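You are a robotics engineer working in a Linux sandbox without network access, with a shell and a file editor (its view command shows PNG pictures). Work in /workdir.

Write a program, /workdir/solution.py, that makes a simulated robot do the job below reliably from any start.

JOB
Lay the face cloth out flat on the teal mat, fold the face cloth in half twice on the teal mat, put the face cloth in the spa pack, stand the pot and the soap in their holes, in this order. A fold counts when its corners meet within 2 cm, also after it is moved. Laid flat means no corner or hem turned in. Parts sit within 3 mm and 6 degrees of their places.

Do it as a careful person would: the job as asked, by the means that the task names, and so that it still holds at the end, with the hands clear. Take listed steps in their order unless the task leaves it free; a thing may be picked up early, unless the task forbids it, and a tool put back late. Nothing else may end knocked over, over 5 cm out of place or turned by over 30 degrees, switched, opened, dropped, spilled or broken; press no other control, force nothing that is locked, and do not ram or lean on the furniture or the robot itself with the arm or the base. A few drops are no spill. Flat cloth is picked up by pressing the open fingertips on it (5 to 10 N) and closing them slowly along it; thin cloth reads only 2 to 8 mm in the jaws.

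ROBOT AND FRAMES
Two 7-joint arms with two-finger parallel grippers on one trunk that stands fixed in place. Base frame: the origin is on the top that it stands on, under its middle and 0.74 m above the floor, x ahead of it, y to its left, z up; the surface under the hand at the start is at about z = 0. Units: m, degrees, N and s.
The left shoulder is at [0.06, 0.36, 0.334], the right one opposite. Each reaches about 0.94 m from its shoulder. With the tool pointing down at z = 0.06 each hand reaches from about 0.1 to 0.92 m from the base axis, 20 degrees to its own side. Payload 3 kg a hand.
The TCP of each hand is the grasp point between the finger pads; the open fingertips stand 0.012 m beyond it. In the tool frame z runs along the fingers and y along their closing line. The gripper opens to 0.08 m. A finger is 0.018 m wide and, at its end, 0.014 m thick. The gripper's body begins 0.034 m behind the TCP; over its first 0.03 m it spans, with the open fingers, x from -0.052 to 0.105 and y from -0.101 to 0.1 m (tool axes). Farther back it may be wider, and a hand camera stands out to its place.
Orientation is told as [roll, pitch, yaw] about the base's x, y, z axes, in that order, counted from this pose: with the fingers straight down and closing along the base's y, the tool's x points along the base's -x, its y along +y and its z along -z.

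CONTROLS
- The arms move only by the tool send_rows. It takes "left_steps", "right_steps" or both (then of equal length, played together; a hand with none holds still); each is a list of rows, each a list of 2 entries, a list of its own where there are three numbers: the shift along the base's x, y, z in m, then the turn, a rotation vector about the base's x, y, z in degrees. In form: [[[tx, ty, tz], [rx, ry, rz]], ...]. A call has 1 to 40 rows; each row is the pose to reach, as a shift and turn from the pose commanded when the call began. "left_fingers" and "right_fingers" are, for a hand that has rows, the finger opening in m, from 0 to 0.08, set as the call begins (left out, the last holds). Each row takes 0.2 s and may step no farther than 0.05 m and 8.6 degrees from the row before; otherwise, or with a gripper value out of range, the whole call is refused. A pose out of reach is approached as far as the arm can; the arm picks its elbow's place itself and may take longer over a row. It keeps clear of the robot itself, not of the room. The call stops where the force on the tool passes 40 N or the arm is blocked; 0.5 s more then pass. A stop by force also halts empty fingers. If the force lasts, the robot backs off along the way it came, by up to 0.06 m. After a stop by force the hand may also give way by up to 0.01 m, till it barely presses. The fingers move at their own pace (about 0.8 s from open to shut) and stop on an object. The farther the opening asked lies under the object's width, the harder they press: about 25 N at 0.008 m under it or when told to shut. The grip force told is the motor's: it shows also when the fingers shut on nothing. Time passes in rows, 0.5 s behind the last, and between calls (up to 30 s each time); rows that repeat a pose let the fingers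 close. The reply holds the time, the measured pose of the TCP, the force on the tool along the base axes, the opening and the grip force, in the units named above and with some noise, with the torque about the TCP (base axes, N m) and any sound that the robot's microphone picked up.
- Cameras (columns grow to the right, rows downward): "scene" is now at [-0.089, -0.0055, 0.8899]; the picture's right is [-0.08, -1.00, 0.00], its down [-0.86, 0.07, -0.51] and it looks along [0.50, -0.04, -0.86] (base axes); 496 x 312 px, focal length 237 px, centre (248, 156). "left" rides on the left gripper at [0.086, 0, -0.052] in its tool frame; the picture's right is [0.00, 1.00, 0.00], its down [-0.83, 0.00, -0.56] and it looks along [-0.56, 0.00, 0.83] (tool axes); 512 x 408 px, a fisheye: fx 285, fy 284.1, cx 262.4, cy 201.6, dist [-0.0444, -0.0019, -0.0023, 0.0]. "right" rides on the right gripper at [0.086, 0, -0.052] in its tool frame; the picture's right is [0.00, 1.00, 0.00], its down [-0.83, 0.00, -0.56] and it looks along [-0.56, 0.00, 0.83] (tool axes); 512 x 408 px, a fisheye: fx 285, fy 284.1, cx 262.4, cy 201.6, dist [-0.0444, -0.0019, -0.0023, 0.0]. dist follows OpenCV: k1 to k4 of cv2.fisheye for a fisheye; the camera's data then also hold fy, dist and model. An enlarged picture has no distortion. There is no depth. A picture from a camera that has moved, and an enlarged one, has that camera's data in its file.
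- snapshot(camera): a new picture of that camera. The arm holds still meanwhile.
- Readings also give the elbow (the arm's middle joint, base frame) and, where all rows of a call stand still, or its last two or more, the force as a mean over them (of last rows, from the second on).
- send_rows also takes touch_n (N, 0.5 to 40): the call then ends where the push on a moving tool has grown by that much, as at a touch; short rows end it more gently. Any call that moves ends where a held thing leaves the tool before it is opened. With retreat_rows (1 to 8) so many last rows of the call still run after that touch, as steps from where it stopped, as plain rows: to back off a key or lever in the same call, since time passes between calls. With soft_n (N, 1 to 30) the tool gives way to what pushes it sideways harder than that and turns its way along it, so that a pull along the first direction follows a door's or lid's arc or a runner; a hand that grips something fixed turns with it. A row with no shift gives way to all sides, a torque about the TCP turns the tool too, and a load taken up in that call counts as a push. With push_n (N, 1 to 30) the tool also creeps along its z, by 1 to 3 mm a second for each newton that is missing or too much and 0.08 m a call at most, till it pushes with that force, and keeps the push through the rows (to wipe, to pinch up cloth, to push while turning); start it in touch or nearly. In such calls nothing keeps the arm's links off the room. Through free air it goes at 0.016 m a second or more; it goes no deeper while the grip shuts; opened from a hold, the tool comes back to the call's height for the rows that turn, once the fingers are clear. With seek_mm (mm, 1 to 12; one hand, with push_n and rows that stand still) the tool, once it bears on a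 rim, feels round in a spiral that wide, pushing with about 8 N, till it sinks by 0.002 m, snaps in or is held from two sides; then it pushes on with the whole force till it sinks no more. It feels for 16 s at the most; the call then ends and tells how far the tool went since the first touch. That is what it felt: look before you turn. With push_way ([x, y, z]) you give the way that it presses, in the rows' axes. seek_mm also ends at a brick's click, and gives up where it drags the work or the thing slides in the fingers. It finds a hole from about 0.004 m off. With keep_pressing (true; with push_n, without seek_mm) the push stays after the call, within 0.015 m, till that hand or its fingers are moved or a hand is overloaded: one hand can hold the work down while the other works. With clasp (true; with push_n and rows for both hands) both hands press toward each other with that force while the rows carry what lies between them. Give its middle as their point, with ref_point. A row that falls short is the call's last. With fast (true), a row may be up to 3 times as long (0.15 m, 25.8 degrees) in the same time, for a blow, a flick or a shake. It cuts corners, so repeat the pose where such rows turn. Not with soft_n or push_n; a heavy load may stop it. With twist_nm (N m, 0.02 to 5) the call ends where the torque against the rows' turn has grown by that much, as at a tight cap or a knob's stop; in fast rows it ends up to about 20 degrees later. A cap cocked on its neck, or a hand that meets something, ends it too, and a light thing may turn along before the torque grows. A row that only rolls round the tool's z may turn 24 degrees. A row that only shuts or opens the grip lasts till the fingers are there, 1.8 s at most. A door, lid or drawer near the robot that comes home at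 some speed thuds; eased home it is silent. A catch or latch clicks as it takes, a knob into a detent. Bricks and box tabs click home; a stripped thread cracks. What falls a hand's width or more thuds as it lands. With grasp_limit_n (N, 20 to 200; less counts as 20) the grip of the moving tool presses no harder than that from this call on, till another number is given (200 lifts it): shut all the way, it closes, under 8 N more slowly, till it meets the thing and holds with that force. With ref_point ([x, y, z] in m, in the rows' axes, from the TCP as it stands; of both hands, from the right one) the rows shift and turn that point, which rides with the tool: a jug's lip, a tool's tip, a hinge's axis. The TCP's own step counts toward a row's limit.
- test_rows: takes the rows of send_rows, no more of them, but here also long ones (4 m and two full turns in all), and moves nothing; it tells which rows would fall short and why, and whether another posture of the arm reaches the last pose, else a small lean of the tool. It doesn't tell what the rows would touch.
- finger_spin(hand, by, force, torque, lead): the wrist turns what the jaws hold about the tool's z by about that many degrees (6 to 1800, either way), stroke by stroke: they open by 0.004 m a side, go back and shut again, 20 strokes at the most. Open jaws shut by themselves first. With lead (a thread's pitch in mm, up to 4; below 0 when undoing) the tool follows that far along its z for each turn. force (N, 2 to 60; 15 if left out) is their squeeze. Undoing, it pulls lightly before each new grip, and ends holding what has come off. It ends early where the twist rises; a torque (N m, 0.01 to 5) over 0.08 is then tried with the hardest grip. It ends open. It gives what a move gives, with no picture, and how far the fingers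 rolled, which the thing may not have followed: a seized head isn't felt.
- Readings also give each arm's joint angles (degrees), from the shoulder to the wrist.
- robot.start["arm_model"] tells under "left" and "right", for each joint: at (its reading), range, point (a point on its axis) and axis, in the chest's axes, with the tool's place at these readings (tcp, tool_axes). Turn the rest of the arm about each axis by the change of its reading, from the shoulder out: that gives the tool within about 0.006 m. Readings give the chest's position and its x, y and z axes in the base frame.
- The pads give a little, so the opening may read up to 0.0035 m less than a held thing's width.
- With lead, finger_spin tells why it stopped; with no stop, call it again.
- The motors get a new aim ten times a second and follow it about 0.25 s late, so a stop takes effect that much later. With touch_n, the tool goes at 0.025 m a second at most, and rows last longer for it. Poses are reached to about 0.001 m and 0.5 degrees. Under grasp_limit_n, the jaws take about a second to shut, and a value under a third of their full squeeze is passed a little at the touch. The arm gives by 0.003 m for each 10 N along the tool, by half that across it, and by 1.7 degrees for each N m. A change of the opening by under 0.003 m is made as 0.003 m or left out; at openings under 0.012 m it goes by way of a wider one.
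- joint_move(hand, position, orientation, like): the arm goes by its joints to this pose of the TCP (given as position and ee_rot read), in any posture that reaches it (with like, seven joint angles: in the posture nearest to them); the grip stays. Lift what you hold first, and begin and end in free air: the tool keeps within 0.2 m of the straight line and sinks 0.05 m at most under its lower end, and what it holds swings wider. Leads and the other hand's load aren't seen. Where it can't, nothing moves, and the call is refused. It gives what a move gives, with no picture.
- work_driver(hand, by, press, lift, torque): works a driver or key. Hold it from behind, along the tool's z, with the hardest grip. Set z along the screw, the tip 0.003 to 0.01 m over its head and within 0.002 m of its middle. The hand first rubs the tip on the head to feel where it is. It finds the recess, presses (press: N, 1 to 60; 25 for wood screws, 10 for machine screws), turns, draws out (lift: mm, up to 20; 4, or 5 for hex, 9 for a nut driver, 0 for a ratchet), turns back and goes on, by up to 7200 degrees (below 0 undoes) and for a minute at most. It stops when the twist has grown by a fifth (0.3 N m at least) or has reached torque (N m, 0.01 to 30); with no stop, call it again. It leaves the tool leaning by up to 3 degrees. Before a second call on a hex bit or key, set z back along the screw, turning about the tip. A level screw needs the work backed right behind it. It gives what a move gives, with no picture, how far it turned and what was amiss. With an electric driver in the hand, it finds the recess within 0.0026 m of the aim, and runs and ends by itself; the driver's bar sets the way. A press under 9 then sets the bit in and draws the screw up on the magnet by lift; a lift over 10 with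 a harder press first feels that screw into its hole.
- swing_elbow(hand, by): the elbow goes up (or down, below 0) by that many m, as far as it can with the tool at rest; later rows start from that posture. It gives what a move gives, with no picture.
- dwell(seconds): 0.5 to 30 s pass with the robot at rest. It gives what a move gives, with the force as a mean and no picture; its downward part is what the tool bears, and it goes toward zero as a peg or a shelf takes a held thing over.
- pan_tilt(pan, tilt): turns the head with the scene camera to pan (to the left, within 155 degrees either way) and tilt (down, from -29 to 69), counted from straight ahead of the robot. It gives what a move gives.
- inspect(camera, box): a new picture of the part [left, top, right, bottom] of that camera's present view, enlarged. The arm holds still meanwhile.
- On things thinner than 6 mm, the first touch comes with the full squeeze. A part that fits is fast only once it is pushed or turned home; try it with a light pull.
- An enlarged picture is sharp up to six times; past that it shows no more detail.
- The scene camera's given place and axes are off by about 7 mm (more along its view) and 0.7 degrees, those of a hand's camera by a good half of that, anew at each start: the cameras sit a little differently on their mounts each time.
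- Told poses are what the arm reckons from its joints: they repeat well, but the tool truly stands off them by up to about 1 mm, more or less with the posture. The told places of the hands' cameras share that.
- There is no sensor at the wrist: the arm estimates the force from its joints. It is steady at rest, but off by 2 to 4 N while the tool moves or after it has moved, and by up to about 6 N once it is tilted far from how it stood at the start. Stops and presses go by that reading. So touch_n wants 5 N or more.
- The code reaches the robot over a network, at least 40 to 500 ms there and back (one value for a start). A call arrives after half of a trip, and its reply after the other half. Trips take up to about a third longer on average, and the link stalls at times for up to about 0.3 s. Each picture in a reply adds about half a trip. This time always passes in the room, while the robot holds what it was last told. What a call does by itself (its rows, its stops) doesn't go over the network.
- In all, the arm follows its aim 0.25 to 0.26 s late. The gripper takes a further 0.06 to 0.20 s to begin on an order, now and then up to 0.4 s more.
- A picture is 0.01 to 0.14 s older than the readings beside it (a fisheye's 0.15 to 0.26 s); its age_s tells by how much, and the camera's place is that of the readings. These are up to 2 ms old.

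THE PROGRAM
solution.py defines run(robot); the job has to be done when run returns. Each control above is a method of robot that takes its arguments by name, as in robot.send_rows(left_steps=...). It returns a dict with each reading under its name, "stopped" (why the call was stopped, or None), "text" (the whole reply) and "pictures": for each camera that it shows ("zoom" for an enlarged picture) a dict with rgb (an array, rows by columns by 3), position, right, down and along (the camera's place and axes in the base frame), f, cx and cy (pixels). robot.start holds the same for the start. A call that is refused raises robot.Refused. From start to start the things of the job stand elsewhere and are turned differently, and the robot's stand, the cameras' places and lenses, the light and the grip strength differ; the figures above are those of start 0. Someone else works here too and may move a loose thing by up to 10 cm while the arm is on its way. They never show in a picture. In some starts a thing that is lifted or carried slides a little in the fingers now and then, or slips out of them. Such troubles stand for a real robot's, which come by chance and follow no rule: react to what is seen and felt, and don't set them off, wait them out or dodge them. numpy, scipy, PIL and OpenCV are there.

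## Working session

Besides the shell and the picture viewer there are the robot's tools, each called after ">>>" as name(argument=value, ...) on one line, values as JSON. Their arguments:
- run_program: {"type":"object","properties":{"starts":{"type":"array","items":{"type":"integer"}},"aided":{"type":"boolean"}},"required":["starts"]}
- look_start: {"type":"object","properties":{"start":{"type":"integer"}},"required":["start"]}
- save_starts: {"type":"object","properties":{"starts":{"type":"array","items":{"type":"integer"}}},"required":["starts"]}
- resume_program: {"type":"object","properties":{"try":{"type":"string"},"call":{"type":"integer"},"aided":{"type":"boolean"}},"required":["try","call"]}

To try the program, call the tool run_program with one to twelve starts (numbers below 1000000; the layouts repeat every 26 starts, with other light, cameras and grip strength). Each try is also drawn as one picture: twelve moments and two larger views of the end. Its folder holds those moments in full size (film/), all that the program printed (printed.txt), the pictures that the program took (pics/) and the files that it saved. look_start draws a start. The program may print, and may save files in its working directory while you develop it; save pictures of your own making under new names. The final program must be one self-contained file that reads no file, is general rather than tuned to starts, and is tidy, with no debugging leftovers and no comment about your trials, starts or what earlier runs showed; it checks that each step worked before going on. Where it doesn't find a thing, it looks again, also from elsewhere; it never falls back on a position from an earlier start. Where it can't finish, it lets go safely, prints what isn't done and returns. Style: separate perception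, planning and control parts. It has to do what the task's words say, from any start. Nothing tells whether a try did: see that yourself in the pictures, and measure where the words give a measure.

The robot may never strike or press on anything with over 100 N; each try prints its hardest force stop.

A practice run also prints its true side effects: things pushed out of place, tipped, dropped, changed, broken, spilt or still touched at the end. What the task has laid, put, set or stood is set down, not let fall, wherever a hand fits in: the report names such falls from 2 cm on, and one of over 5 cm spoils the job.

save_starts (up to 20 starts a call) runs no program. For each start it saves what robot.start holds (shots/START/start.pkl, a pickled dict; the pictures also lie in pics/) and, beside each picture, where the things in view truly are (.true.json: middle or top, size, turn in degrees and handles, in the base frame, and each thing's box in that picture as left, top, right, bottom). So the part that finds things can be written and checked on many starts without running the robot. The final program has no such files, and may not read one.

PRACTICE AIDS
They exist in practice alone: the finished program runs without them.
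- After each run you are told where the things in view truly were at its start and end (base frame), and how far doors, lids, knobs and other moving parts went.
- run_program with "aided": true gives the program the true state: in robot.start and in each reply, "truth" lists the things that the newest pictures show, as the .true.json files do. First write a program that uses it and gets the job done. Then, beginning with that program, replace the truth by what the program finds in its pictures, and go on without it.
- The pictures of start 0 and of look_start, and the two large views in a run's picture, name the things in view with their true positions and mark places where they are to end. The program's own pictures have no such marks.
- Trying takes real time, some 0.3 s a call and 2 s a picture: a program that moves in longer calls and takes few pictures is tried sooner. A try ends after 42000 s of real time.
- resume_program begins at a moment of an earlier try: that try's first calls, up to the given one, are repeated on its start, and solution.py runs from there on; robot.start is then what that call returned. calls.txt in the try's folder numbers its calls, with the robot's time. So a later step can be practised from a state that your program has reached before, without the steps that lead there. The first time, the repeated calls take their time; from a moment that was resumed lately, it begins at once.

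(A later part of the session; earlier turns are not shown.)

```bash
cd /workdir; ls runs | tail -15; grep -h RES runs/049_start*/log.txt | cut -c1-260; wc -l src/parts/*.py; cat src/x49.py
```

```text
048_start245
048_start264
048_start270
049_start234
049_start235
049_start236
049_start237
049_start239
049_start240
049_start241
049_start242
049_start243
049_start245
049_start264
049_start270
   2    2.8 RES 0.17 -30 -135 plain  row 3, 4, 5, 6 (row 3: the arm would meet the robot's body; short by 
   3    2.8 RES    any refused joint_move was refused: it found no way there; nothing moved
   5    4.5 RES    out refused joint_move was refused: it found no way there; nothing moved
   7    5.7 RES    in refused joint_move was refused: it found no way there; nothing moved
   9    6.8 RES 0.17 -30 -90 plain  row 3, 4, 5 (row 3: the arm would meet the robot's body; short by 0.0
  12   11.5 RES    any [-19, -10, 41, 167, -162, -21, 65] [84, 311, 656] down  row 1 (row 1: the arm would meet the robot's body; short by 0.091 m a | carry  row 1, 2, 3, 4, 5 (row 1: the arm would meet the robot's body; short 
  14   17.1 RES    out refused joint_move was refused: it found no way there; nothing moved
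  16   18.2 RES    in refused joint_move was refused: it found no way there; nothing moved
  18   19.3 RES 0.17 -30 -45 plain  row 3, 4, 5 (row 3: the arm would meet the robot's body; short by 0.0
  21   25.2 RES    any [-94, 12, 134, 168, 157, -22, -193] [119, 371, 655] down  row 1 (row 1: the arm would meet the robot's body; short by 0.09 m an | carry  row 1, 2, 3, 4 (row 1: the arm would meet the robot's body; short by 
  23   31.4 RES    out refused joint_move was refused: it found no way there; nothing moved
  25   32.5 RES    in refused joint_move was refused: it found no way there; nothing moved
  27   33.6 RES 0.17 -30 0 plain  row 3, 4, 5 (row 3: the arm would meet the robot's body; short by 0.0
  28   33.6 RES    any refused joint_move was refused: it found no way there; nothing moved
  30   35.0 RES    out refused joint_move was refused: it found no way there; nothing moved
  32   36.1 RES    in refused joint_move was refused: it found no way there; nothing moved
  34   37.3 RES 0.17 -30 45 plain  row 3, 4, 5 (row 3: the arm would meet the robot's body; short by 0.0
  37   42.5 RES    any [77, -10, -39, 167, 163, -21, -111] [113, 362, 656] down  row 1 (row 1: the arm would meet the robot's body; short by 0.084 m a | carry  row 1, 2, 3, 4 (row 1: the arm would meet the robot's body; short by 
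  39   47.8 RES    out refused joint_move was refused: it found no way there; nothing moved
  43   53.7 RES    in [-15, -9, 39, 167, -165, -21, -156] [87, 314, 656] down  row 1 (row 1: the arm would meet the robot's body; short by 0.082 m a | carry  row 1, 2, 3, 4 (row 1: the arm would meet the robot's body; short by 
   2    2.4 RES 0.2 -30 -135 plain  row 3, 4, 5, 6 (row 3: the arm would meet the robot's body; short by 
   5    7.5 RES    any [132, 10, -112, 163, -154, -23, 11] [99, 288, 650] down ok | carry  row 2, 6 (row 2: the arm would meet the robot's body; short by 0.026 
   9   16.9 RES    out [117, -20, -72, 166, 136, -28, 101] [167, 398, 640] down  row 1 (row 1: joint 1, 7 at its end (1 is at the shoulder); short by  | carry  row 1, 3, 4, 5, 6 (row 1: joint 1, 7 at its end (1 is at the shoulder
  13   26.6 RES    in [-53, -14, 71, 164, -146, -25, 1] [91, 272, 647] down  row 1 (row 1: joint 3 at its end (1 is at the shoulder); short by 0.0 | carry  row 1, 6 (row 1: joint 3 at its end (1 is at the shoulder); short by 
  15   30.9 RES 0.2 -30 -90 plain  row 3, 4, 5 (row 3: the arm would meet the robot's body; short by 0.0
  18   35.6 RES    any [127, 15, -109, 164, -146, -25, 46] [90, 271, 647] down  row 1 (row 1: the arm would meet the robot's body; short by 0.085 m a | carry  row 1, 2, 5 (row 1: the arm would meet the robot's body; short by 0.0
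  22   45.3 RES    out [98, -6, -62, 161, 165, -22, 110] [132, 346, 652] down  row 1 (row 1: the arm would meet the robot's body; short by 0.085 m a | carry  row 1, 2, 3, 4, 5 (row 1: the arm would meet the robot's body; short 
  26   54.0 RES    in [-59, -23, 72, 167, -131, -29, 28] [75, 234, 635] down  row 1 (row 1: the arm would meet the robot's body; short by 0.085 m a | carry  row 1, 2, 5 (row 1: the arm would meet the robot's body; short by 0.0
  28   57.9 RES 0.2 -30 -45 plain  row 3, 4, 5 (row 3: the arm would meet the robot's body; short by 0.0
  31   62.6 RES    any [123, 20, -108, 166, -135, -28, 77] [78, 245, 639] down ok | carry  row 2, 4 (row 2: the arm would meet the robot's body; short by 0.026 
  35   71.8 RES    out [121, -27, -74, 168, 125, -32, -155] [191, 425, 626] down  row 1 (row 1: joint 1, 4 at its end (1 is at the shoulder); short by  | carry  row 1, 3, 4 (row 1: joint 1, 4 at its end (1 is at the shoulder); sho
  39   80.1 RES    in [-60, -26, 73, 168, -126, -32, 67] [69, 217, 628] down  row 1 (row 1: joint 3 at its end (1 is at the shoulder); short by 0.0 | carry  row 1, 4 (row 1: joint 3 at its end (1 is at the shoulder); short by 
  41   84.0 RES 0.2 -30 0 plain  row 3, 4, 5 (row 3: the arm would meet the robot's body; short by 0.0
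  44   88.6 RES    any [112, -13, -70, 164, 148, -24, -138] [149, 373, 648] down  row 1 (row 1: the arm would meet the robot's body; short by 0.074 m a | carry  row 1, 2, 3, 4 (row 1: the arm would meet the robot's body; short by 
  48   97.7 RES    out [119, -23, -72, 167, 130, -30, -117] [177, 411, 635] down  row 1 (row 1: the arm would meet the robot's body; short by 0.073 m a | carry  row 1, 2, 3, 4 (row 1: the arm would meet the robot's body; short by 
  52  106.5 RES    in [-59, -23, 73, 167, -130, -30, 116] [75, 231, 634] down  row 1 (row 1: the arm would meet the robot's body; short by 0.073 m a | carry  row 1, 2, 3, 4 (row 1: the arm would meet the robot's body; short by 
  54  111.0 RES 0.2 -30 45 plain  row 3, 4, 5 (row 3: the arm would meet the robot's body; short by 0.0
  57  115.6 RES    any [-61, 24, 107, 167, 129, -30, -71] [180, 414, 633] down ok | carry  row 4 (row 4: joint 5, 6 at its end (1 is at the shoulder); short by 
  61  125.3 RES    out [121, -27, -74, 168, 125, -33, -66] [192, 427, 625] down  row 1 (row 1: joint 1, 4 at its end (1 is at the shoulder); short by  | carry  row 1, 3, 4 (row 1: joint 1, 4 at its end (1 is at the shoulder); sho
  65  134.5 RES    in [-40, -7, 63, 162, -164, -22, -156] [106, 302, 652] down  row 1 (row 1: joint 3 at its end (1 is at the shoulder); short by 0.0 | carry  row 1, 4 (row 1: joint 3 at its end (1 is at the shoulder); short by 
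   2    2.5 RES 0.23 -30 -135 plain  row 4, 5, 6 (row 4: the arm would meet the robot's body; short by 0.0
   5    7.0 RES    any [112, 26, -97, 162, -127, -33, -18] [87, 210, 623] down ok | carry  row 6 (row 6: joint 6, 7 at its end (1 is at the shoulder); short by 
   9   15.9 RES    out [128, -15, -87, 159, 144, -26, 89] [173, 370, 640] down  row 1 (row 1: joint 1, 7 at its end (1 is at the shoulder); short by  | carry  row 1, 3, 4, 5, 6 (row 1: joint 1, 7 at its end (1 is at the shoulder
  13   25.6 RES    in [-68, -19, 85, 160, -137, -29, -8] [101, 240, 635] down ok | carry  row 6 (row 6: joint 6, 7 at its end (1 is at the shoulder); short by 
  15   30.4 RES 0.23 -30 -90 plain  row 3, 4, 5 (row 3: the arm would meet the robot's body; short by 0.0
  18   34.5 RES    any [113, 21, -96, 161, -134, -30, 34] [96, 232, 632] down ok | carry  row 5 (row 5: joint 6, 7 at its end (1 is at the shoulder); short by 
  22   43.8 RES    out [135, -7, -100, 156, 163, -24, 111] [154, 338, 646] down  row 1 (row 1: joint 1, 7 at its end (1 is at the shoulder); short by  | carry  row 1, 2, 3, 4, 5 (row 1: joint 1, 7 at its end (1 is at the shoulder
  26   53.0 RES    in [-68, -22, 84, 161, -133, -31, 32] [94, 226, 630] down ok | carry  row 5 (row 5: joint 6, 7 at its end (1 is at the shoulder); short by 
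  28   57.4 RES 0.23 -30 -45 plain  row 3, 4, 5 (row 3: the arm would meet the robot's body; short by 0.0
  31   61.6 RES    any [112, 15, -93, 159, -145, -26, 91] [108, 258, 641] down ok | carry  row 4 (row 4: joint 6, 7 at its end (1 is at the shoulder); short by 
  35   70.5 RES    out [128, -26, -83, 162, 127, -33, -161] [203, 410, 623] down ok | carry  row 3, 4 (row 3: joint 1, 6 at its end (1 is at the shoulder); short 
  39   79.5 RES    in [-68, -25, 83, 162, -128, -32, 73] [88, 214, 625] down ok | carry  row 4 (row 4: joint 6, 7 at its end (1 is at the shoulder); short by 
  41   83.8 RES 0.23 -30 0 plain  row 3, 4, 5 (row 3: the arm would meet the robot's body; short by 0.0
  44   88.2 RES    any [112, 26, -97, 162, -128, -33, 117] [87, 211, 623] down  row 1 (row 1: the arm would meet the robot's body; short by 0.058 m a | carry  row 1, 3, 4 (row 1: the arm would meet the robot's body; short by 0.0
  48   97.2 RES    out [128, -25, -83, 162, 128, -32, -117] [200, 408, 625] down ok | carry  row 3, 4 (row 3: joint 1, 6 at its end (1 is at the shoulder); short 
  52  106.7 RES    in [-68, -25, 83, 162, -129, -32, 118] [89, 215, 625] down  row 1 (row 1: the arm would meet the robot's body; short by 0.055 m a | carry  row 1, 3, 4 (row 1: the arm would meet the robot's body; short by 0.0
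  54  111.2 RES 0.23 -30 45 plain  row 3, 4, 5 (row 3: the arm would meet the robot's body; short by 0.0
  57  115.9 RES    any [128, -19, -85, 160, 137, -29, -82] [184, 385, 635] down ok | carry  row 3, 4 (row 3: joint 1, 6 at its end (1 is at the shoulder); short 
  61  125.8 RES    out [128, -26, -83, 162, 127, -33, -71] [203, 410, 623] down ok | carry  row 3, 4 (row 3: joint 1, 6 at its end (1 is at the shoulder); short 
  65  135.3 RES    in [-75, -7, 99, 156, -163, -24, -156] [125, 290, 646] down ok | carry  row 4 (row 4: joint 3, 5, 6 at its end (1 is at the shoulder); short 
   2    2.4 RES 0.255 -30 -135 plain  row 4, 5, 6 (row 4: the arm would meet the robot's body; short by 0.0
   5    6.7 RES    any [105, 25, -88, 156, -130, -33, -13] [106, 209, 620] down ok | carry  row 6 (row 6: joint 6, 7 at its end (1 is at the shoulder); short by 
   9   15.9 RES    out [138, -18, -97, 154, 141, -29, 91] [194, 369, 632] down  row 1 (row 1: joint 1, 7 at its end (1 is at the shoulder); short by  | carry  row 1, 3, 4, 5, 6 (row 1: joint 1, 7 at its end (1 is at the shoulder
  13   25.4 RES    in [-76, -21, 93, 156, -135, -31, -8] [111, 224, 627] down ok | carry  row 6 (row 6: joint 6, 7 at its end (1 is at the shoulder); short by 
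  15   29.9 RES 0.255 -30 -90 plain  row 3, 4, 5 (row 3: the arm would meet the robot's body; short by 0.0
  18   35.0 RES    any [-78, -19, 96, 155, -140, -29, 43] [116, 236, 631] down ok | carry  row 5 (row 5: joint 6, 7 at its end (1 is at the shoulder); short by 
  22   44.4 RES    out [-22, 8, 57, 152, 165, -25, 108] [166, 328, 641] down ok | carry  row 3, 4, 5 (row 3: joint 5, 7 at its end (1 is at the shoulder); sho
  26   53.7 RES    in [-77, -21, 94, 155, -136, -31, 38] [113, 225, 627] down ok | carry  row 5 (row 5: joint 6, 7 at its end (1 is at the shoulder); short by 
  28   58.3 RES 0.255 -30 -45 plain  row 3, 4, 5 (row 3: the arm would meet the robot's body; short by 0.0
  31   62.5 RES    any [105, 24, -89, 157, -130, -32, 77] [105, 213, 622] down ok | carry  row 4 (row 4: joint 6, 7 at its end (1 is at the shoulder); short by 
  35   71.7 RES    out [135, -24, -92, 157, 131, -33, -167] [212, 394, 621] down ok | carry  row 3, 4 (row 3: joint 1, 6 at its end (1 is at the shoulder); short 
  39   81.0 RES    in [-76, -22, 93, 156, -134, -32, 81] [109, 219, 624] down ok | carry  row 4 (row 4: joint 6, 7 at its end (1 is at the shoulder); short by 
  41   85.5 RES 0.255 -30 0 plain  row 3, 4, 5 (row 3: the arm would meet the robot's body; short by 0.0
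  44   89.9 RES    any [105, 26, -89, 158, -128, -33, 119] [104, 206, 619] down ok | carry  row 3, 4 (row 3: joint 6, 7 at its end (1 is at the shoulder); short 
  48   99.5 RES    out [135, -24, -91, 157, 130, -33, -121] [212, 395, 621] down ok | carry  row 3, 4 (row 3: joint 1, 6 at its end (1 is at the shoulder); short 
  52  108.8 RES    in [-44, 22, 87, 156, 134, -31, -126] [205, 386, 625] down ok | carry  row 4 (row 4: joint 5, 6 at its end (1 is at the shoulder); short by 
  54  113.3 RES 0.255 -30 45 plain  row 3, 4, 5 (row 3: the arm would meet the robot's body; short by 0.0
  57  117.9 RES    any [-39, 14, 78, 153, 148, -27, -97] [183, 355, 636] down ok | carry  row 4 (row 4: joint 5, 6 at its end (1 is at the shoulder); short by 
  61  127.6 RES    out [135, -24, -92, 157, 130, -33, -77] [212, 394, 621] down ok | carry  row 3, 4 (row 3: joint 1, 6 at its end (1 is at the shoulder); short 
  65  137.1 RES    in [89, 10, -65, 152, -160, -26, -160] [137, 275, 640] down ok | carry  row 4 (row 4: joint 5, 6 at its end (1 is at the shoulder); short by 
   2    2.4 RES 0.2 0 -135 plain  row 3, 4, 5 (row 3: joint 2, 4 at its end (1 is at the shoulder); sho
   5    7.1 RES    any [99, 13, -110, 164, -148, -24, 4] [129, 304, 648] down ok | carry  row 2, 5 (row 2: the arm would meet the robot's body; short by 0.026 
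   9   17.0 RES    out [78, -11, -69, 163, 154, -24, 79] [129, 405, 650] down  row 1 (row 1: joint 1, 7 at its end (1 is at the shoulder); short by  | carry  row 1, 3, 4, 5 (row 1: joint 1, 7 at its end (1 is at the shoulder); 
  11   22.5 RES    in refused joint_move was refused: it found no way there; nothing moved
  13   23.9 RES 0.2 0 -90 plain  row 3, 4 (row 3: joint 4 at its end (1 is at the shoulder); short by 
  16   28.2 RES    any [-87, -20, 72, 166, -135, -28, 33] [133, 270, 639] down  row 1 (row 1: the arm would meet the robot's body; short by 0.082 m a | carry  row 1, 2, 5 (row 1: the arm would meet the robot's body; short by 0.0
  20   37.9 RES    out [68, -7, -62, 162, 164, -22, 112] [128, 386, 652] down  row 1 (row 1: the arm would meet the robot's body; short by 0.084 m a | carry  row 1, 2, 3, 4, 5 (row 1: the arm would meet the robot's body; short 
  24   47.6 RES    in [-88, -21, 72, 166, -134, -28, 31] [134, 270, 639] down  row 1 (row 1: the arm would meet the robot's body; short by 0.082 m a | carry  row 1, 2, 5 (row 1: the arm would meet the robot's body; short by 0.0
  26   52.4 RES 0.2 0 -45 plain  row 3, 4 (row 3: joint 4 at its end (1 is at the shoulder); short by 
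  29   56.8 RES    any [95, 17, -108, 165, -142, -26, 85] [132, 288, 644] down ok | carry  row 2, 4, 5 (row 2: the arm would meet the robot's body; short by 0.0
  33   65.9 RES    out [89, -24, -72, 167, 129, -30, -160] [137, 466, 633] down  row 1 (row 1: joint 1 at its end (1 is at the shoulder); short by 0.0 | carry  row 1, 4, 5 (row 1: joint 1 at its end (1 is at the shoulder); short 
  37   75.2 RES    in [-81, -12, 70, 163, -150, -24, 95] [130, 308, 649] down  row 1 (row 1: joint 1 at its end (1 is at the shoulder); short by 0.0 | carry  row 1, 2, 4, 5 (row 1: joint 1 at its end (1 is at the shoulder); sho
  39   80.2 RES 0.2 0 0 plain  row 3, 4 (row 3: joint 4 at its end (1 is at the shoulder); short by 
  42   85.5 RES    any [-94, 20, 109, 166, 136, -27, -123] [133, 446, 641] down  row 1 (row 1: the arm would meet the robot's body; short by 0.069 m a | carry  row 1, 2, 5 (row 1: the arm would meet the robot's body; short by 0.0
< truncated lines 111-167 >
... moved
  27   31.0 RES    in [-83, -11, 44, 168, -159, -22, 105] [117, 351, 656] down  row 1 (row 1: the arm would meet the robot's body; short by 0.085 m a | carry  row 1, 2, 3, 4, 5 (row 1: the arm would meet the robot's body; short 
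  29   35.5 RES 0.17 30 0 plain  row 3, 4 (row 3: joint 2, 4 at its end (1 is at the shoulder); short 
  30   35.5 RES    any refused joint_move was refused: it found no way there; nothing moved
  32   36.5 RES    out refused joint_move was refused: it found no way there; nothing moved
  34   37.5 RES    in refused joint_move was refused: it found no way there; nothing moved
  36   38.4 RES 0.17 30 45 plain  row 3, 4 (row 3: joint 2, 4 at its end (1 is at the shoulder); short 
  39   42.9 RES    any [103, 9, -140, 167, -164, -21, -158] [114, 361, 656] down  row 1 (row 1: the arm would meet the robot's body; short by 0.085 m a | carry  row 1, 2, 3, 4, 5 (row 1: the arm would meet the robot's body; short 
  41   47.5 RES    out refused joint_move was refused: it found no way there; nothing moved
  45   52.8 RES    in [-82, -10, 43, 167, -160, -22, -163] [116, 354, 656] down  row 1 (row 1: the arm would meet the robot's body; short by 0.087 m a | carry  row 1, 2, 3, 4, 5 (row 1: the arm would meet the robot's body; short 
   2    3.3 RES 0.2 30 -135 plain  row 3, 4 (row 3: joint 4 at its end (1 is at the shoulder); short by 
   5    8.1 RES    any [65, 15, -108, 164, -145, -25, -1] [155, 340, 646] down ok | carry  row 2, 5 (row 2: the arm would meet the robot's body; short by 0.026 
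   9   17.8 RES    out [51, -12, -70, 163, 150, -24, 84] [95, 440, 649] down  row 1 (row 1: joint 3 at its end (1 is at the shoulder); short by 0.0 | carry  row 1, 3, 4, 5 (row 1: joint 3 at its end (1 is at the shoulder); sho
  13   27.5 RES    in [-119, -25, 73, 168, -128, -31, -20] [182, 302, 631] down  row 1 (row 1: the arm would meet the robot's body; short by 0.046 m a | carry  row 1, 5 (row 1: the arm would meet the robot's body; short by 0.046 
  15   32.4 RES 0.2 30 -90 plain  row 3, 4 (row 3: the arm would meet the robot's body; short by 0.092 
  18   37.0 RES    any [66, 16, -109, 164, -143, -26, 42] [157, 336, 645] down  row 1 (row 1: the arm would meet the robot's body; short by 0.055 m a | carry  row 1, 2, 3, 4, 5 (row 1: the arm would meet the robot's body; short 
  22   46.9 RES    out [39, -6, -63, 161, 164, -22, 111] [107, 416, 652] down  row 1 (row 1: the arm would meet the robot's body; short by 0.054 m a | carry  row 1, 2, 3, 4, 5 (row 1: the arm would meet the robot's body; short 
  24   52.7 RES    in refused joint_move was refused: it found no way there; nothing moved
  26   54.1 RES 0.2 30 -45 plain  row 3, 4 (row 3: the arm would meet the robot's body; short by 0.092 
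  29   59.0 RES    any [56, -19, -71, 166, 137, -27, -170] [82, 467, 642] down  row 1 (row 1: joint 3 at its end (1 is at the shoulder); short by 0.0 | carry  row 1, 5 (row 1: joint 3 at its end (1 is at the shoulder); short by 
  33   68.7 RES    out [57, -21, -72, 166, 134, -28, -167] [78, 477, 638] down  row 1 (row 1: the arm can't take that pose from this posture; short b | carry  row 1, 5 (row 1: the arm can't take that pose from this posture; shor
  37   78.7 RES    in [-103, -7, 66, 161, -162, -23, 112] [135, 370, 652] down  row 1 (row 1: the arm would meet the robot's body; short by 0.042 m a | carry  row 1, 5 (row 1: the arm would meet the robot's body; short by 0.042 
  39   84.2 RES 0.2 30 0 plain  row 3, 4 (row 3: the arm would meet the robot's body; short by 0.093 
  42   89.5 RES    any [-126, 16, 109, 164, 143, -26, -132] [88, 455, 645] down  row 1 (row 1: the arm would meet the robot's body; short by 0.064 m a | carry  row 1, 2, 3, 4, 5 (row 1: the arm would meet the robot's body; short 
  46   99.4 RES    out [59, -23, -73, 167, 131, -30, -118] [76, 486, 635] down  row 1 (row 1: the arm would meet the robot's body; short by 0.064 m a | carry  row 1, 2, 3, 4, 5 (row 1: the arm would meet the robot's body; short 
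  50  109.0 RES    in [-118, -23, 72, 167, -131, -29, 118] [176, 311, 635] down  row 1 (row 1: the arm would meet the robot's body; short by 0.069 m a | carry  row 1, 2, 3, 4, 5 (row 1: the arm would meet the robot's body; short 
  52  114.2 RES 0.2 30 45 plain  row 3, 4 (row 3: the arm would meet the robot's body; short by 0.094 
  55  119.1 RES    any [55, -18, -71, 165, 139, -26, -82] [84, 462, 643] down  row 1 (row 1: joint 3 at its end (1 is at the shoulder); short by 0.0 | carry  row 1, 5 (row 1: joint 3 at its end (1 is at the shoulder); short by 
  59  128.7 RES    out [60, -25, -73, 168, 128, -31, -69] [71, 497, 630] down  row 1 (row 1: the arm can't take that pose from this posture; short b | carry  row 1, 5 (row 1: the arm can't take that pose from this posture; shor
  63  138.5 RES    in [-100, -7, 64, 162, -164, -22, -157] [133, 372, 652] down  row 1 (row 1: the arm would meet the robot's body; short by 0.042 m a | carry  row 1, 5 (row 1: the arm would meet the robot's body; short by 0.042 
   2    2.3 RES 0.255 30 -135 plain ok
   5    6.1 RES    any [45, 24, -88, 157, -130, -33, -13] [211, 326, 622] down ok | carry  row 5 (row 5: joint 6, 7 at its end (1 is at the shoulder); short by 
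   9   14.1 RES    out [78, -17, -97, 154, 142, -29, 91] [118, 479, 633] down ok | carry  row 4, 5 (row 4: joint 1, 5, 7 at its end (1 is at the shoulder); sho
  13   23.4 RES    in [-135, -24, 92, 157, -131, -33, -13] [211, 326, 622] down ok | carry  row 5 (row 5: joint 6, 7 at its end (1 is at the shoulder); short by 
  15   27.9 RES 0.255 30 -90 plain ok
  18   32.7 RES    any [-83, 8, 58, 152, 164, -25, 109] [140, 438, 641] down ok | carry  row 3, 4, 5 (row 3: joint 5, 7 at its end (1 is at the shoulder); sho
  22   42.2 RES    out [92, -9, -116, 152, 161, -25, 113] [137, 443, 640] down  row 1 (row 1: joint 3, 7 at its end (1 is at the shoulder); short by  | carry  row 1, 3, 4, 5 (row 1: joint 3, 7 at its end (1 is at the shoulder); 
  26   51.9 RES    in [-144, -12, 106, 153, -152, -26, 56] [179, 373, 638] down ok | carry  row 5 (row 5: joint 6, 7 at its end (1 is at the shoulder); short by 
  28   56.6 RES 0.255 30 -45 plain ok
  31   60.3 RES    any [45, 24, -89, 157, -130, -33, 77] [212, 325, 621] down ok | carry  row 4, 5 (row 4: joint 6, 7 at its end (1 is at the shoulder); short 
  35   68.1 RES    out [-105, 24, 89, 157, 130, -33, -166] [105, 508, 622] down ok | carry  row 5 (row 5: joint 5, 6 at its end (1 is at the shoulder); short by 
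  39   76.5 RES    in [32, 11, -69, 152, -156, -26, 106] [176, 379, 639] down ok | carry  row 4, 5 (row 4: joint 6, 7 at its end (1 is at the shoulder); short 
  41   80.9 RES 0.255 30 0 plain ok
  44   85.0 RES    any [75, -24, -92, 156, 131, -32, -123] [106, 508, 621] down ok | carry  row 5 (row 5: joint 1, 6 at its end (1 is at the shoulder); short by 
  48   93.1 RES    out [75, -24, -92, 156, 131, -33, -123] [106, 508, 621] down ok | carry  row 5 (row 5: joint 1, 6 at its end (1 is at the shoulder); short by 
  52  101.2 RES    in [76, -24, -92, 157, 130, -33, -122] [107, 509, 621] down ok | carry  row 5 (row 5: joint 1, 6 at its end (1 is at the shoulder); short by 
  54  105.3 RES 0.255 30 45 plain ok
  57  109.6 RES    any [-102, 18, 84, 155, 141, -29, -88] [118, 482, 632] down ok | carry  row 5 (row 5: joint 5, 6 at its end (1 is at the shoulder); short by 
  61  117.9 RES    out [75, -24, -92, 156, 131, -33, -78] [106, 509, 621] down ok | carry  row 5 (row 5: joint 1, 6 at its end (1 is at the shoulder); short by 
  65  126.4 RES    in [23, 8, -58, 151, -164, -25, -154] [168, 390, 641] down ok | carry  row 5 (row 5: joint 5, 6 at its end (1 is at the shoulder); short by 
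   2    2.4 RES 0.17 0 -135 plain  row 3, 4, 5 (row 3: joint 2, 4 at its end (1 is at the shoulder); sho
   5    7.2 RES    any [131, 10, -139, 167, -162, -21, 20] [105, 329, 656] down  row 1 (row 1: the arm would meet the robot's body; short by 0.085 m a | carry  row 1, 2, 3, 4, 5 (row 1: the arm would meet the robot's body; short 
   7   12.0 RES    out refused joint_move was refused: it found no way there; nothing moved
   9   12.8 RES    in refused joint_move was refused: it found no way there; nothing moved
  11   13.6 RES 0.17 0 -90 plain  row 3, 4 (row 3: joint 2, 4 at its end (1 is at the shoulder); short 
  12   13.6 RES    any refused joint_move was refused: it found no way there; nothing moved
  14   14.5 RES    out refused joint_move was refused: it found no way there; nothing moved
  16   15.3 RES    in refused joint_move was refused: it found no way there; nothing moved
  18   16.1 RES 0.17 0 -45 plain  row 3, 4 (row 3: joint 2, 4 at its end (1 is at the shoulder); short 
  19   16.1 RES    any refused joint_move was refused: it found no way there; nothing moved
  21   16.9 RES    out refused joint_move was refused: it found no way there; nothing moved
  23   17.8 RES    in refused joint_move was refused: it found no way there; nothing moved
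  25   18.6 RES 0.17 0 0 plain  row 3, 4 (row 3: joint 2, 4 at its end (1 is at the shoulder); short 
  26   18.6 RES    any refused joint_move was refused: it found no way there; nothing moved
  28   19.4 RES    out refused joint_move was refused: it found no way there; nothing moved
  30   20.2 RES    in refused joint_move was refused: it found no way there; nothing moved
  32   21.0 RES 0.17 0 45 plain  row 3, 4 (row 3: joint 2, 4 at its end (1 is at the shoulder); short 
  35   25.5 RES    any [-46, -10, 38, 167, -163, -21, -158] [104, 332, 656] down  row 1 (row 1: the arm would meet the robot's body; short by 0.082 m a | carry  row 1, 2, 3, 4, 5 (row 1: the arm would meet the robot's body; short 
  37   30.0 RES    out refused joint_move was refused: it found no way there; nothing moved
  41   35.3 RES    in [-43, -9, 36, 167, -165, -21, -157] [106, 336, 657] down  row 1 (row 1: the arm would meet the robot's body; short by 0.082 m a | carry  row 1, 2, 3, 4, 5 (row 1: the arm would meet the robot's body; short 
   2    2.6 RES 0.23 30 -135 plain  row 3, 4 (row 3: joint 4 at its end (1 is at the shoulder); short by 
   5    7.4 RES    any [68, -15, -86, 159, 144, -27, 90] [107, 463, 640] down ok | carry  row 3, 4, 5 (row 3: joint 1, 5, 7 at its end (1 is at the shoulder); 
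   9   17.0 RES    out [68, -15, -87, 159, 145, -26, 88] [108, 462, 640] down ok | carry  row 3, 4, 5 (row 3: joint 1, 5, 7 at its end (1 is at the shoulder); 
  13   26.3 RES    in [-128, -25, 83, 162, -128, -32, -17] [200, 313, 625] down  row 1 (row 1: the arm would meet the robot's body; short by 0.033 m a | carry  row 1, 5 (row 1: the arm would meet the robot's body; short by 0.033 
  15   31.1 RES 0.23 30 -90 plain  row 2, 3 (row 2: the arm would meet the robot's body; short by 0.062 
  18   35.5 RES    any [52, 20, -96, 160, -135, -29, 35] [188, 330, 633] down ok | carry  row 5 (row 5: joint 6, 7 at its end (1 is at the shoulder); short by 
  22   45.1 RES    out [74, -7, -98, 156, 163, -24, 111] [125, 429, 646] down  row 1 (row 1: joint 3, 7 at its end (1 is at the shoulder); short by  | carry  row 1, 3, 4, 5 (row 1: joint 3, 7 at its end (1 is at the shoulder); 
  26   54.8 RES    in [-128, -20, 85, 160, -136, -29, 36] [186, 331, 634] down  row 1 (row 1: the arm would meet the robot's body; short by 0.035 m a | carry  row 1, 5 (row 1: the arm would meet the robot's body; short by 0.035 
  28   59.7 RES 0.23 30 -45 plain  row 2, 3 (row 2: the arm would meet the robot's body; short by 0.062 
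  31   64.1 RES    any [68, -25, -83, 162, 128, -32, -162] [91, 504, 625] down ok | carry  row 5 (row 5: joint 1, 6 at its end (1 is at the shoulder); short by 
  35   73.1 RES    out [68, -25, -83, 162, 129, -32, -163] [89, 505, 625] down ok | carry  row 5 (row 5: joint 1, 6 at its end (1 is at the shoulder); short by 
  39   82.7 RES    in [-134, -7, 98, 156, -163, -24, 113] [153, 382, 646] down  row 1 (row 1: the arm would meet the robot's body; short by 0.035 m a | carry  row 1, 4, 5 (row 1: the arm would meet the robot's body; short by 0.0
  41   88.0 RES 0.23 30 0 plain  row 2, 3 (row 2: joint 4 at its end (1 is at the shoulder); short by 
  44   92.7 RES    any [67, -18, -85, 160, 138, -28, -129] [100, 476, 637] down ok | carry  row 5 (row 5: joint 1, 6 at its end (1 is at the shoulder); short by 
  48  101.9 RES    out [68, -26, -84, 162, 127, -33, -116] [88, 512, 622] down ok | carry  row 5 (row 5: joint 1, 6 at its end (1 is at the shoulder); short by 
  52  111.2 RES    in [-128, -25, 83, 162, -128, -32, 118] [201, 312, 625] down  row 1 (row 1: the arm would meet the robot's body; short by 0.056 m a | carry  row 1, 4, 5 (row 1: the arm would meet the robot's body; short by 0.0
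  54  116.4 RES 0.23 30 45 plain  row 2, 3 (row 2: joint 4 at its end (1 is at the shoulder); short by 
  57  121.2 RES    any [69, -16, -87, 159, 144, -27, -90] [107, 466, 639] down ok | carry  row 5 (row 5: joint 1, 6 at its end (1 is at the shoulder); short by 
  61  130.4 RES    out [68, -26, -83, 162, 128, -33, -72] [89, 508, 624] down ok | carry  row 5 (row 5: joint 1, 6 at its end (1 is at the shoulder); short by 
  65  139.8 RES    in [45, 7, -81, 156, -163, -24, -157] [152, 383, 646] down ok | carry  row 5 (row 5: joint 5, 6 at its end (1 is at the shoulder); short by 
   160 src/parts/a_head.py
   389 src/parts/b_see.py
   224 src/parts/c_cloth.py
   393 src/parts/d_plan.py
   356 src/parts/e_arms.py
   520 src/parts/f_job.py
   140 src/parts/z_dev.py
  2182 total


# ---- experiment 49: postures near the left shoulder ----
def _run(robot):
    arms = Arms(robot); arms.park(); k = DEV['start'] % 13
    r, bearing = (0.17, 0.20, 0.23, 0.255)[k % 4], (-30, 0, 30)[k // 4]
    xy = SHOULDER['left'] + unit(bearing) * r; handy = np.array([0.42, 0.07])
    def test(path):
        t = arms.call('test_rows', **as_rows(arms.fill_in(path, 0.15, 40)[:40], arms.where(['left'])))['text']
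        return 'ok' if 'fall short' not in t else t[t.index('fall short') + 11:][:70]
    for rel in (-135, -90, -45, 0, 45):
        yaw = bearing + rel; grip = solo('left', pose(xy, 0.0275, yaw))[0]
        say('RES', r, bearing, rel, 'plain', test(arms.route(grip)))
        for name, like in (('any', None), ('out', [60, 20, -70, 160, 60, 30, 0]), ('in', [-60, 20, 70, 160, -60, 30, 0])):
            try:
                arms.call('joint_move', hand='left', position=[*xy.tolist(), 0.12], orientation=[0, 0, float(yaw)], **({} if like is None else dict(like=like)))
                say('RES   ', name, np.round(arms.state['left_joint angles']).astype(int).tolist(), mm(arms.state['left_elbow']), 'down', test([grip]), '| carry', test([grip, *carrying_path('left', [xy, handy], yaw, -35)]))
            except Setback as e: say('RES   ', name, 'refused', str(e)[:100])
            arms.call('joint_move', hand='left', position=PARKED['left'][:3].tolist(), orientation=[0, 0, 0], like=list(robot.start['left_joint angles']))
```

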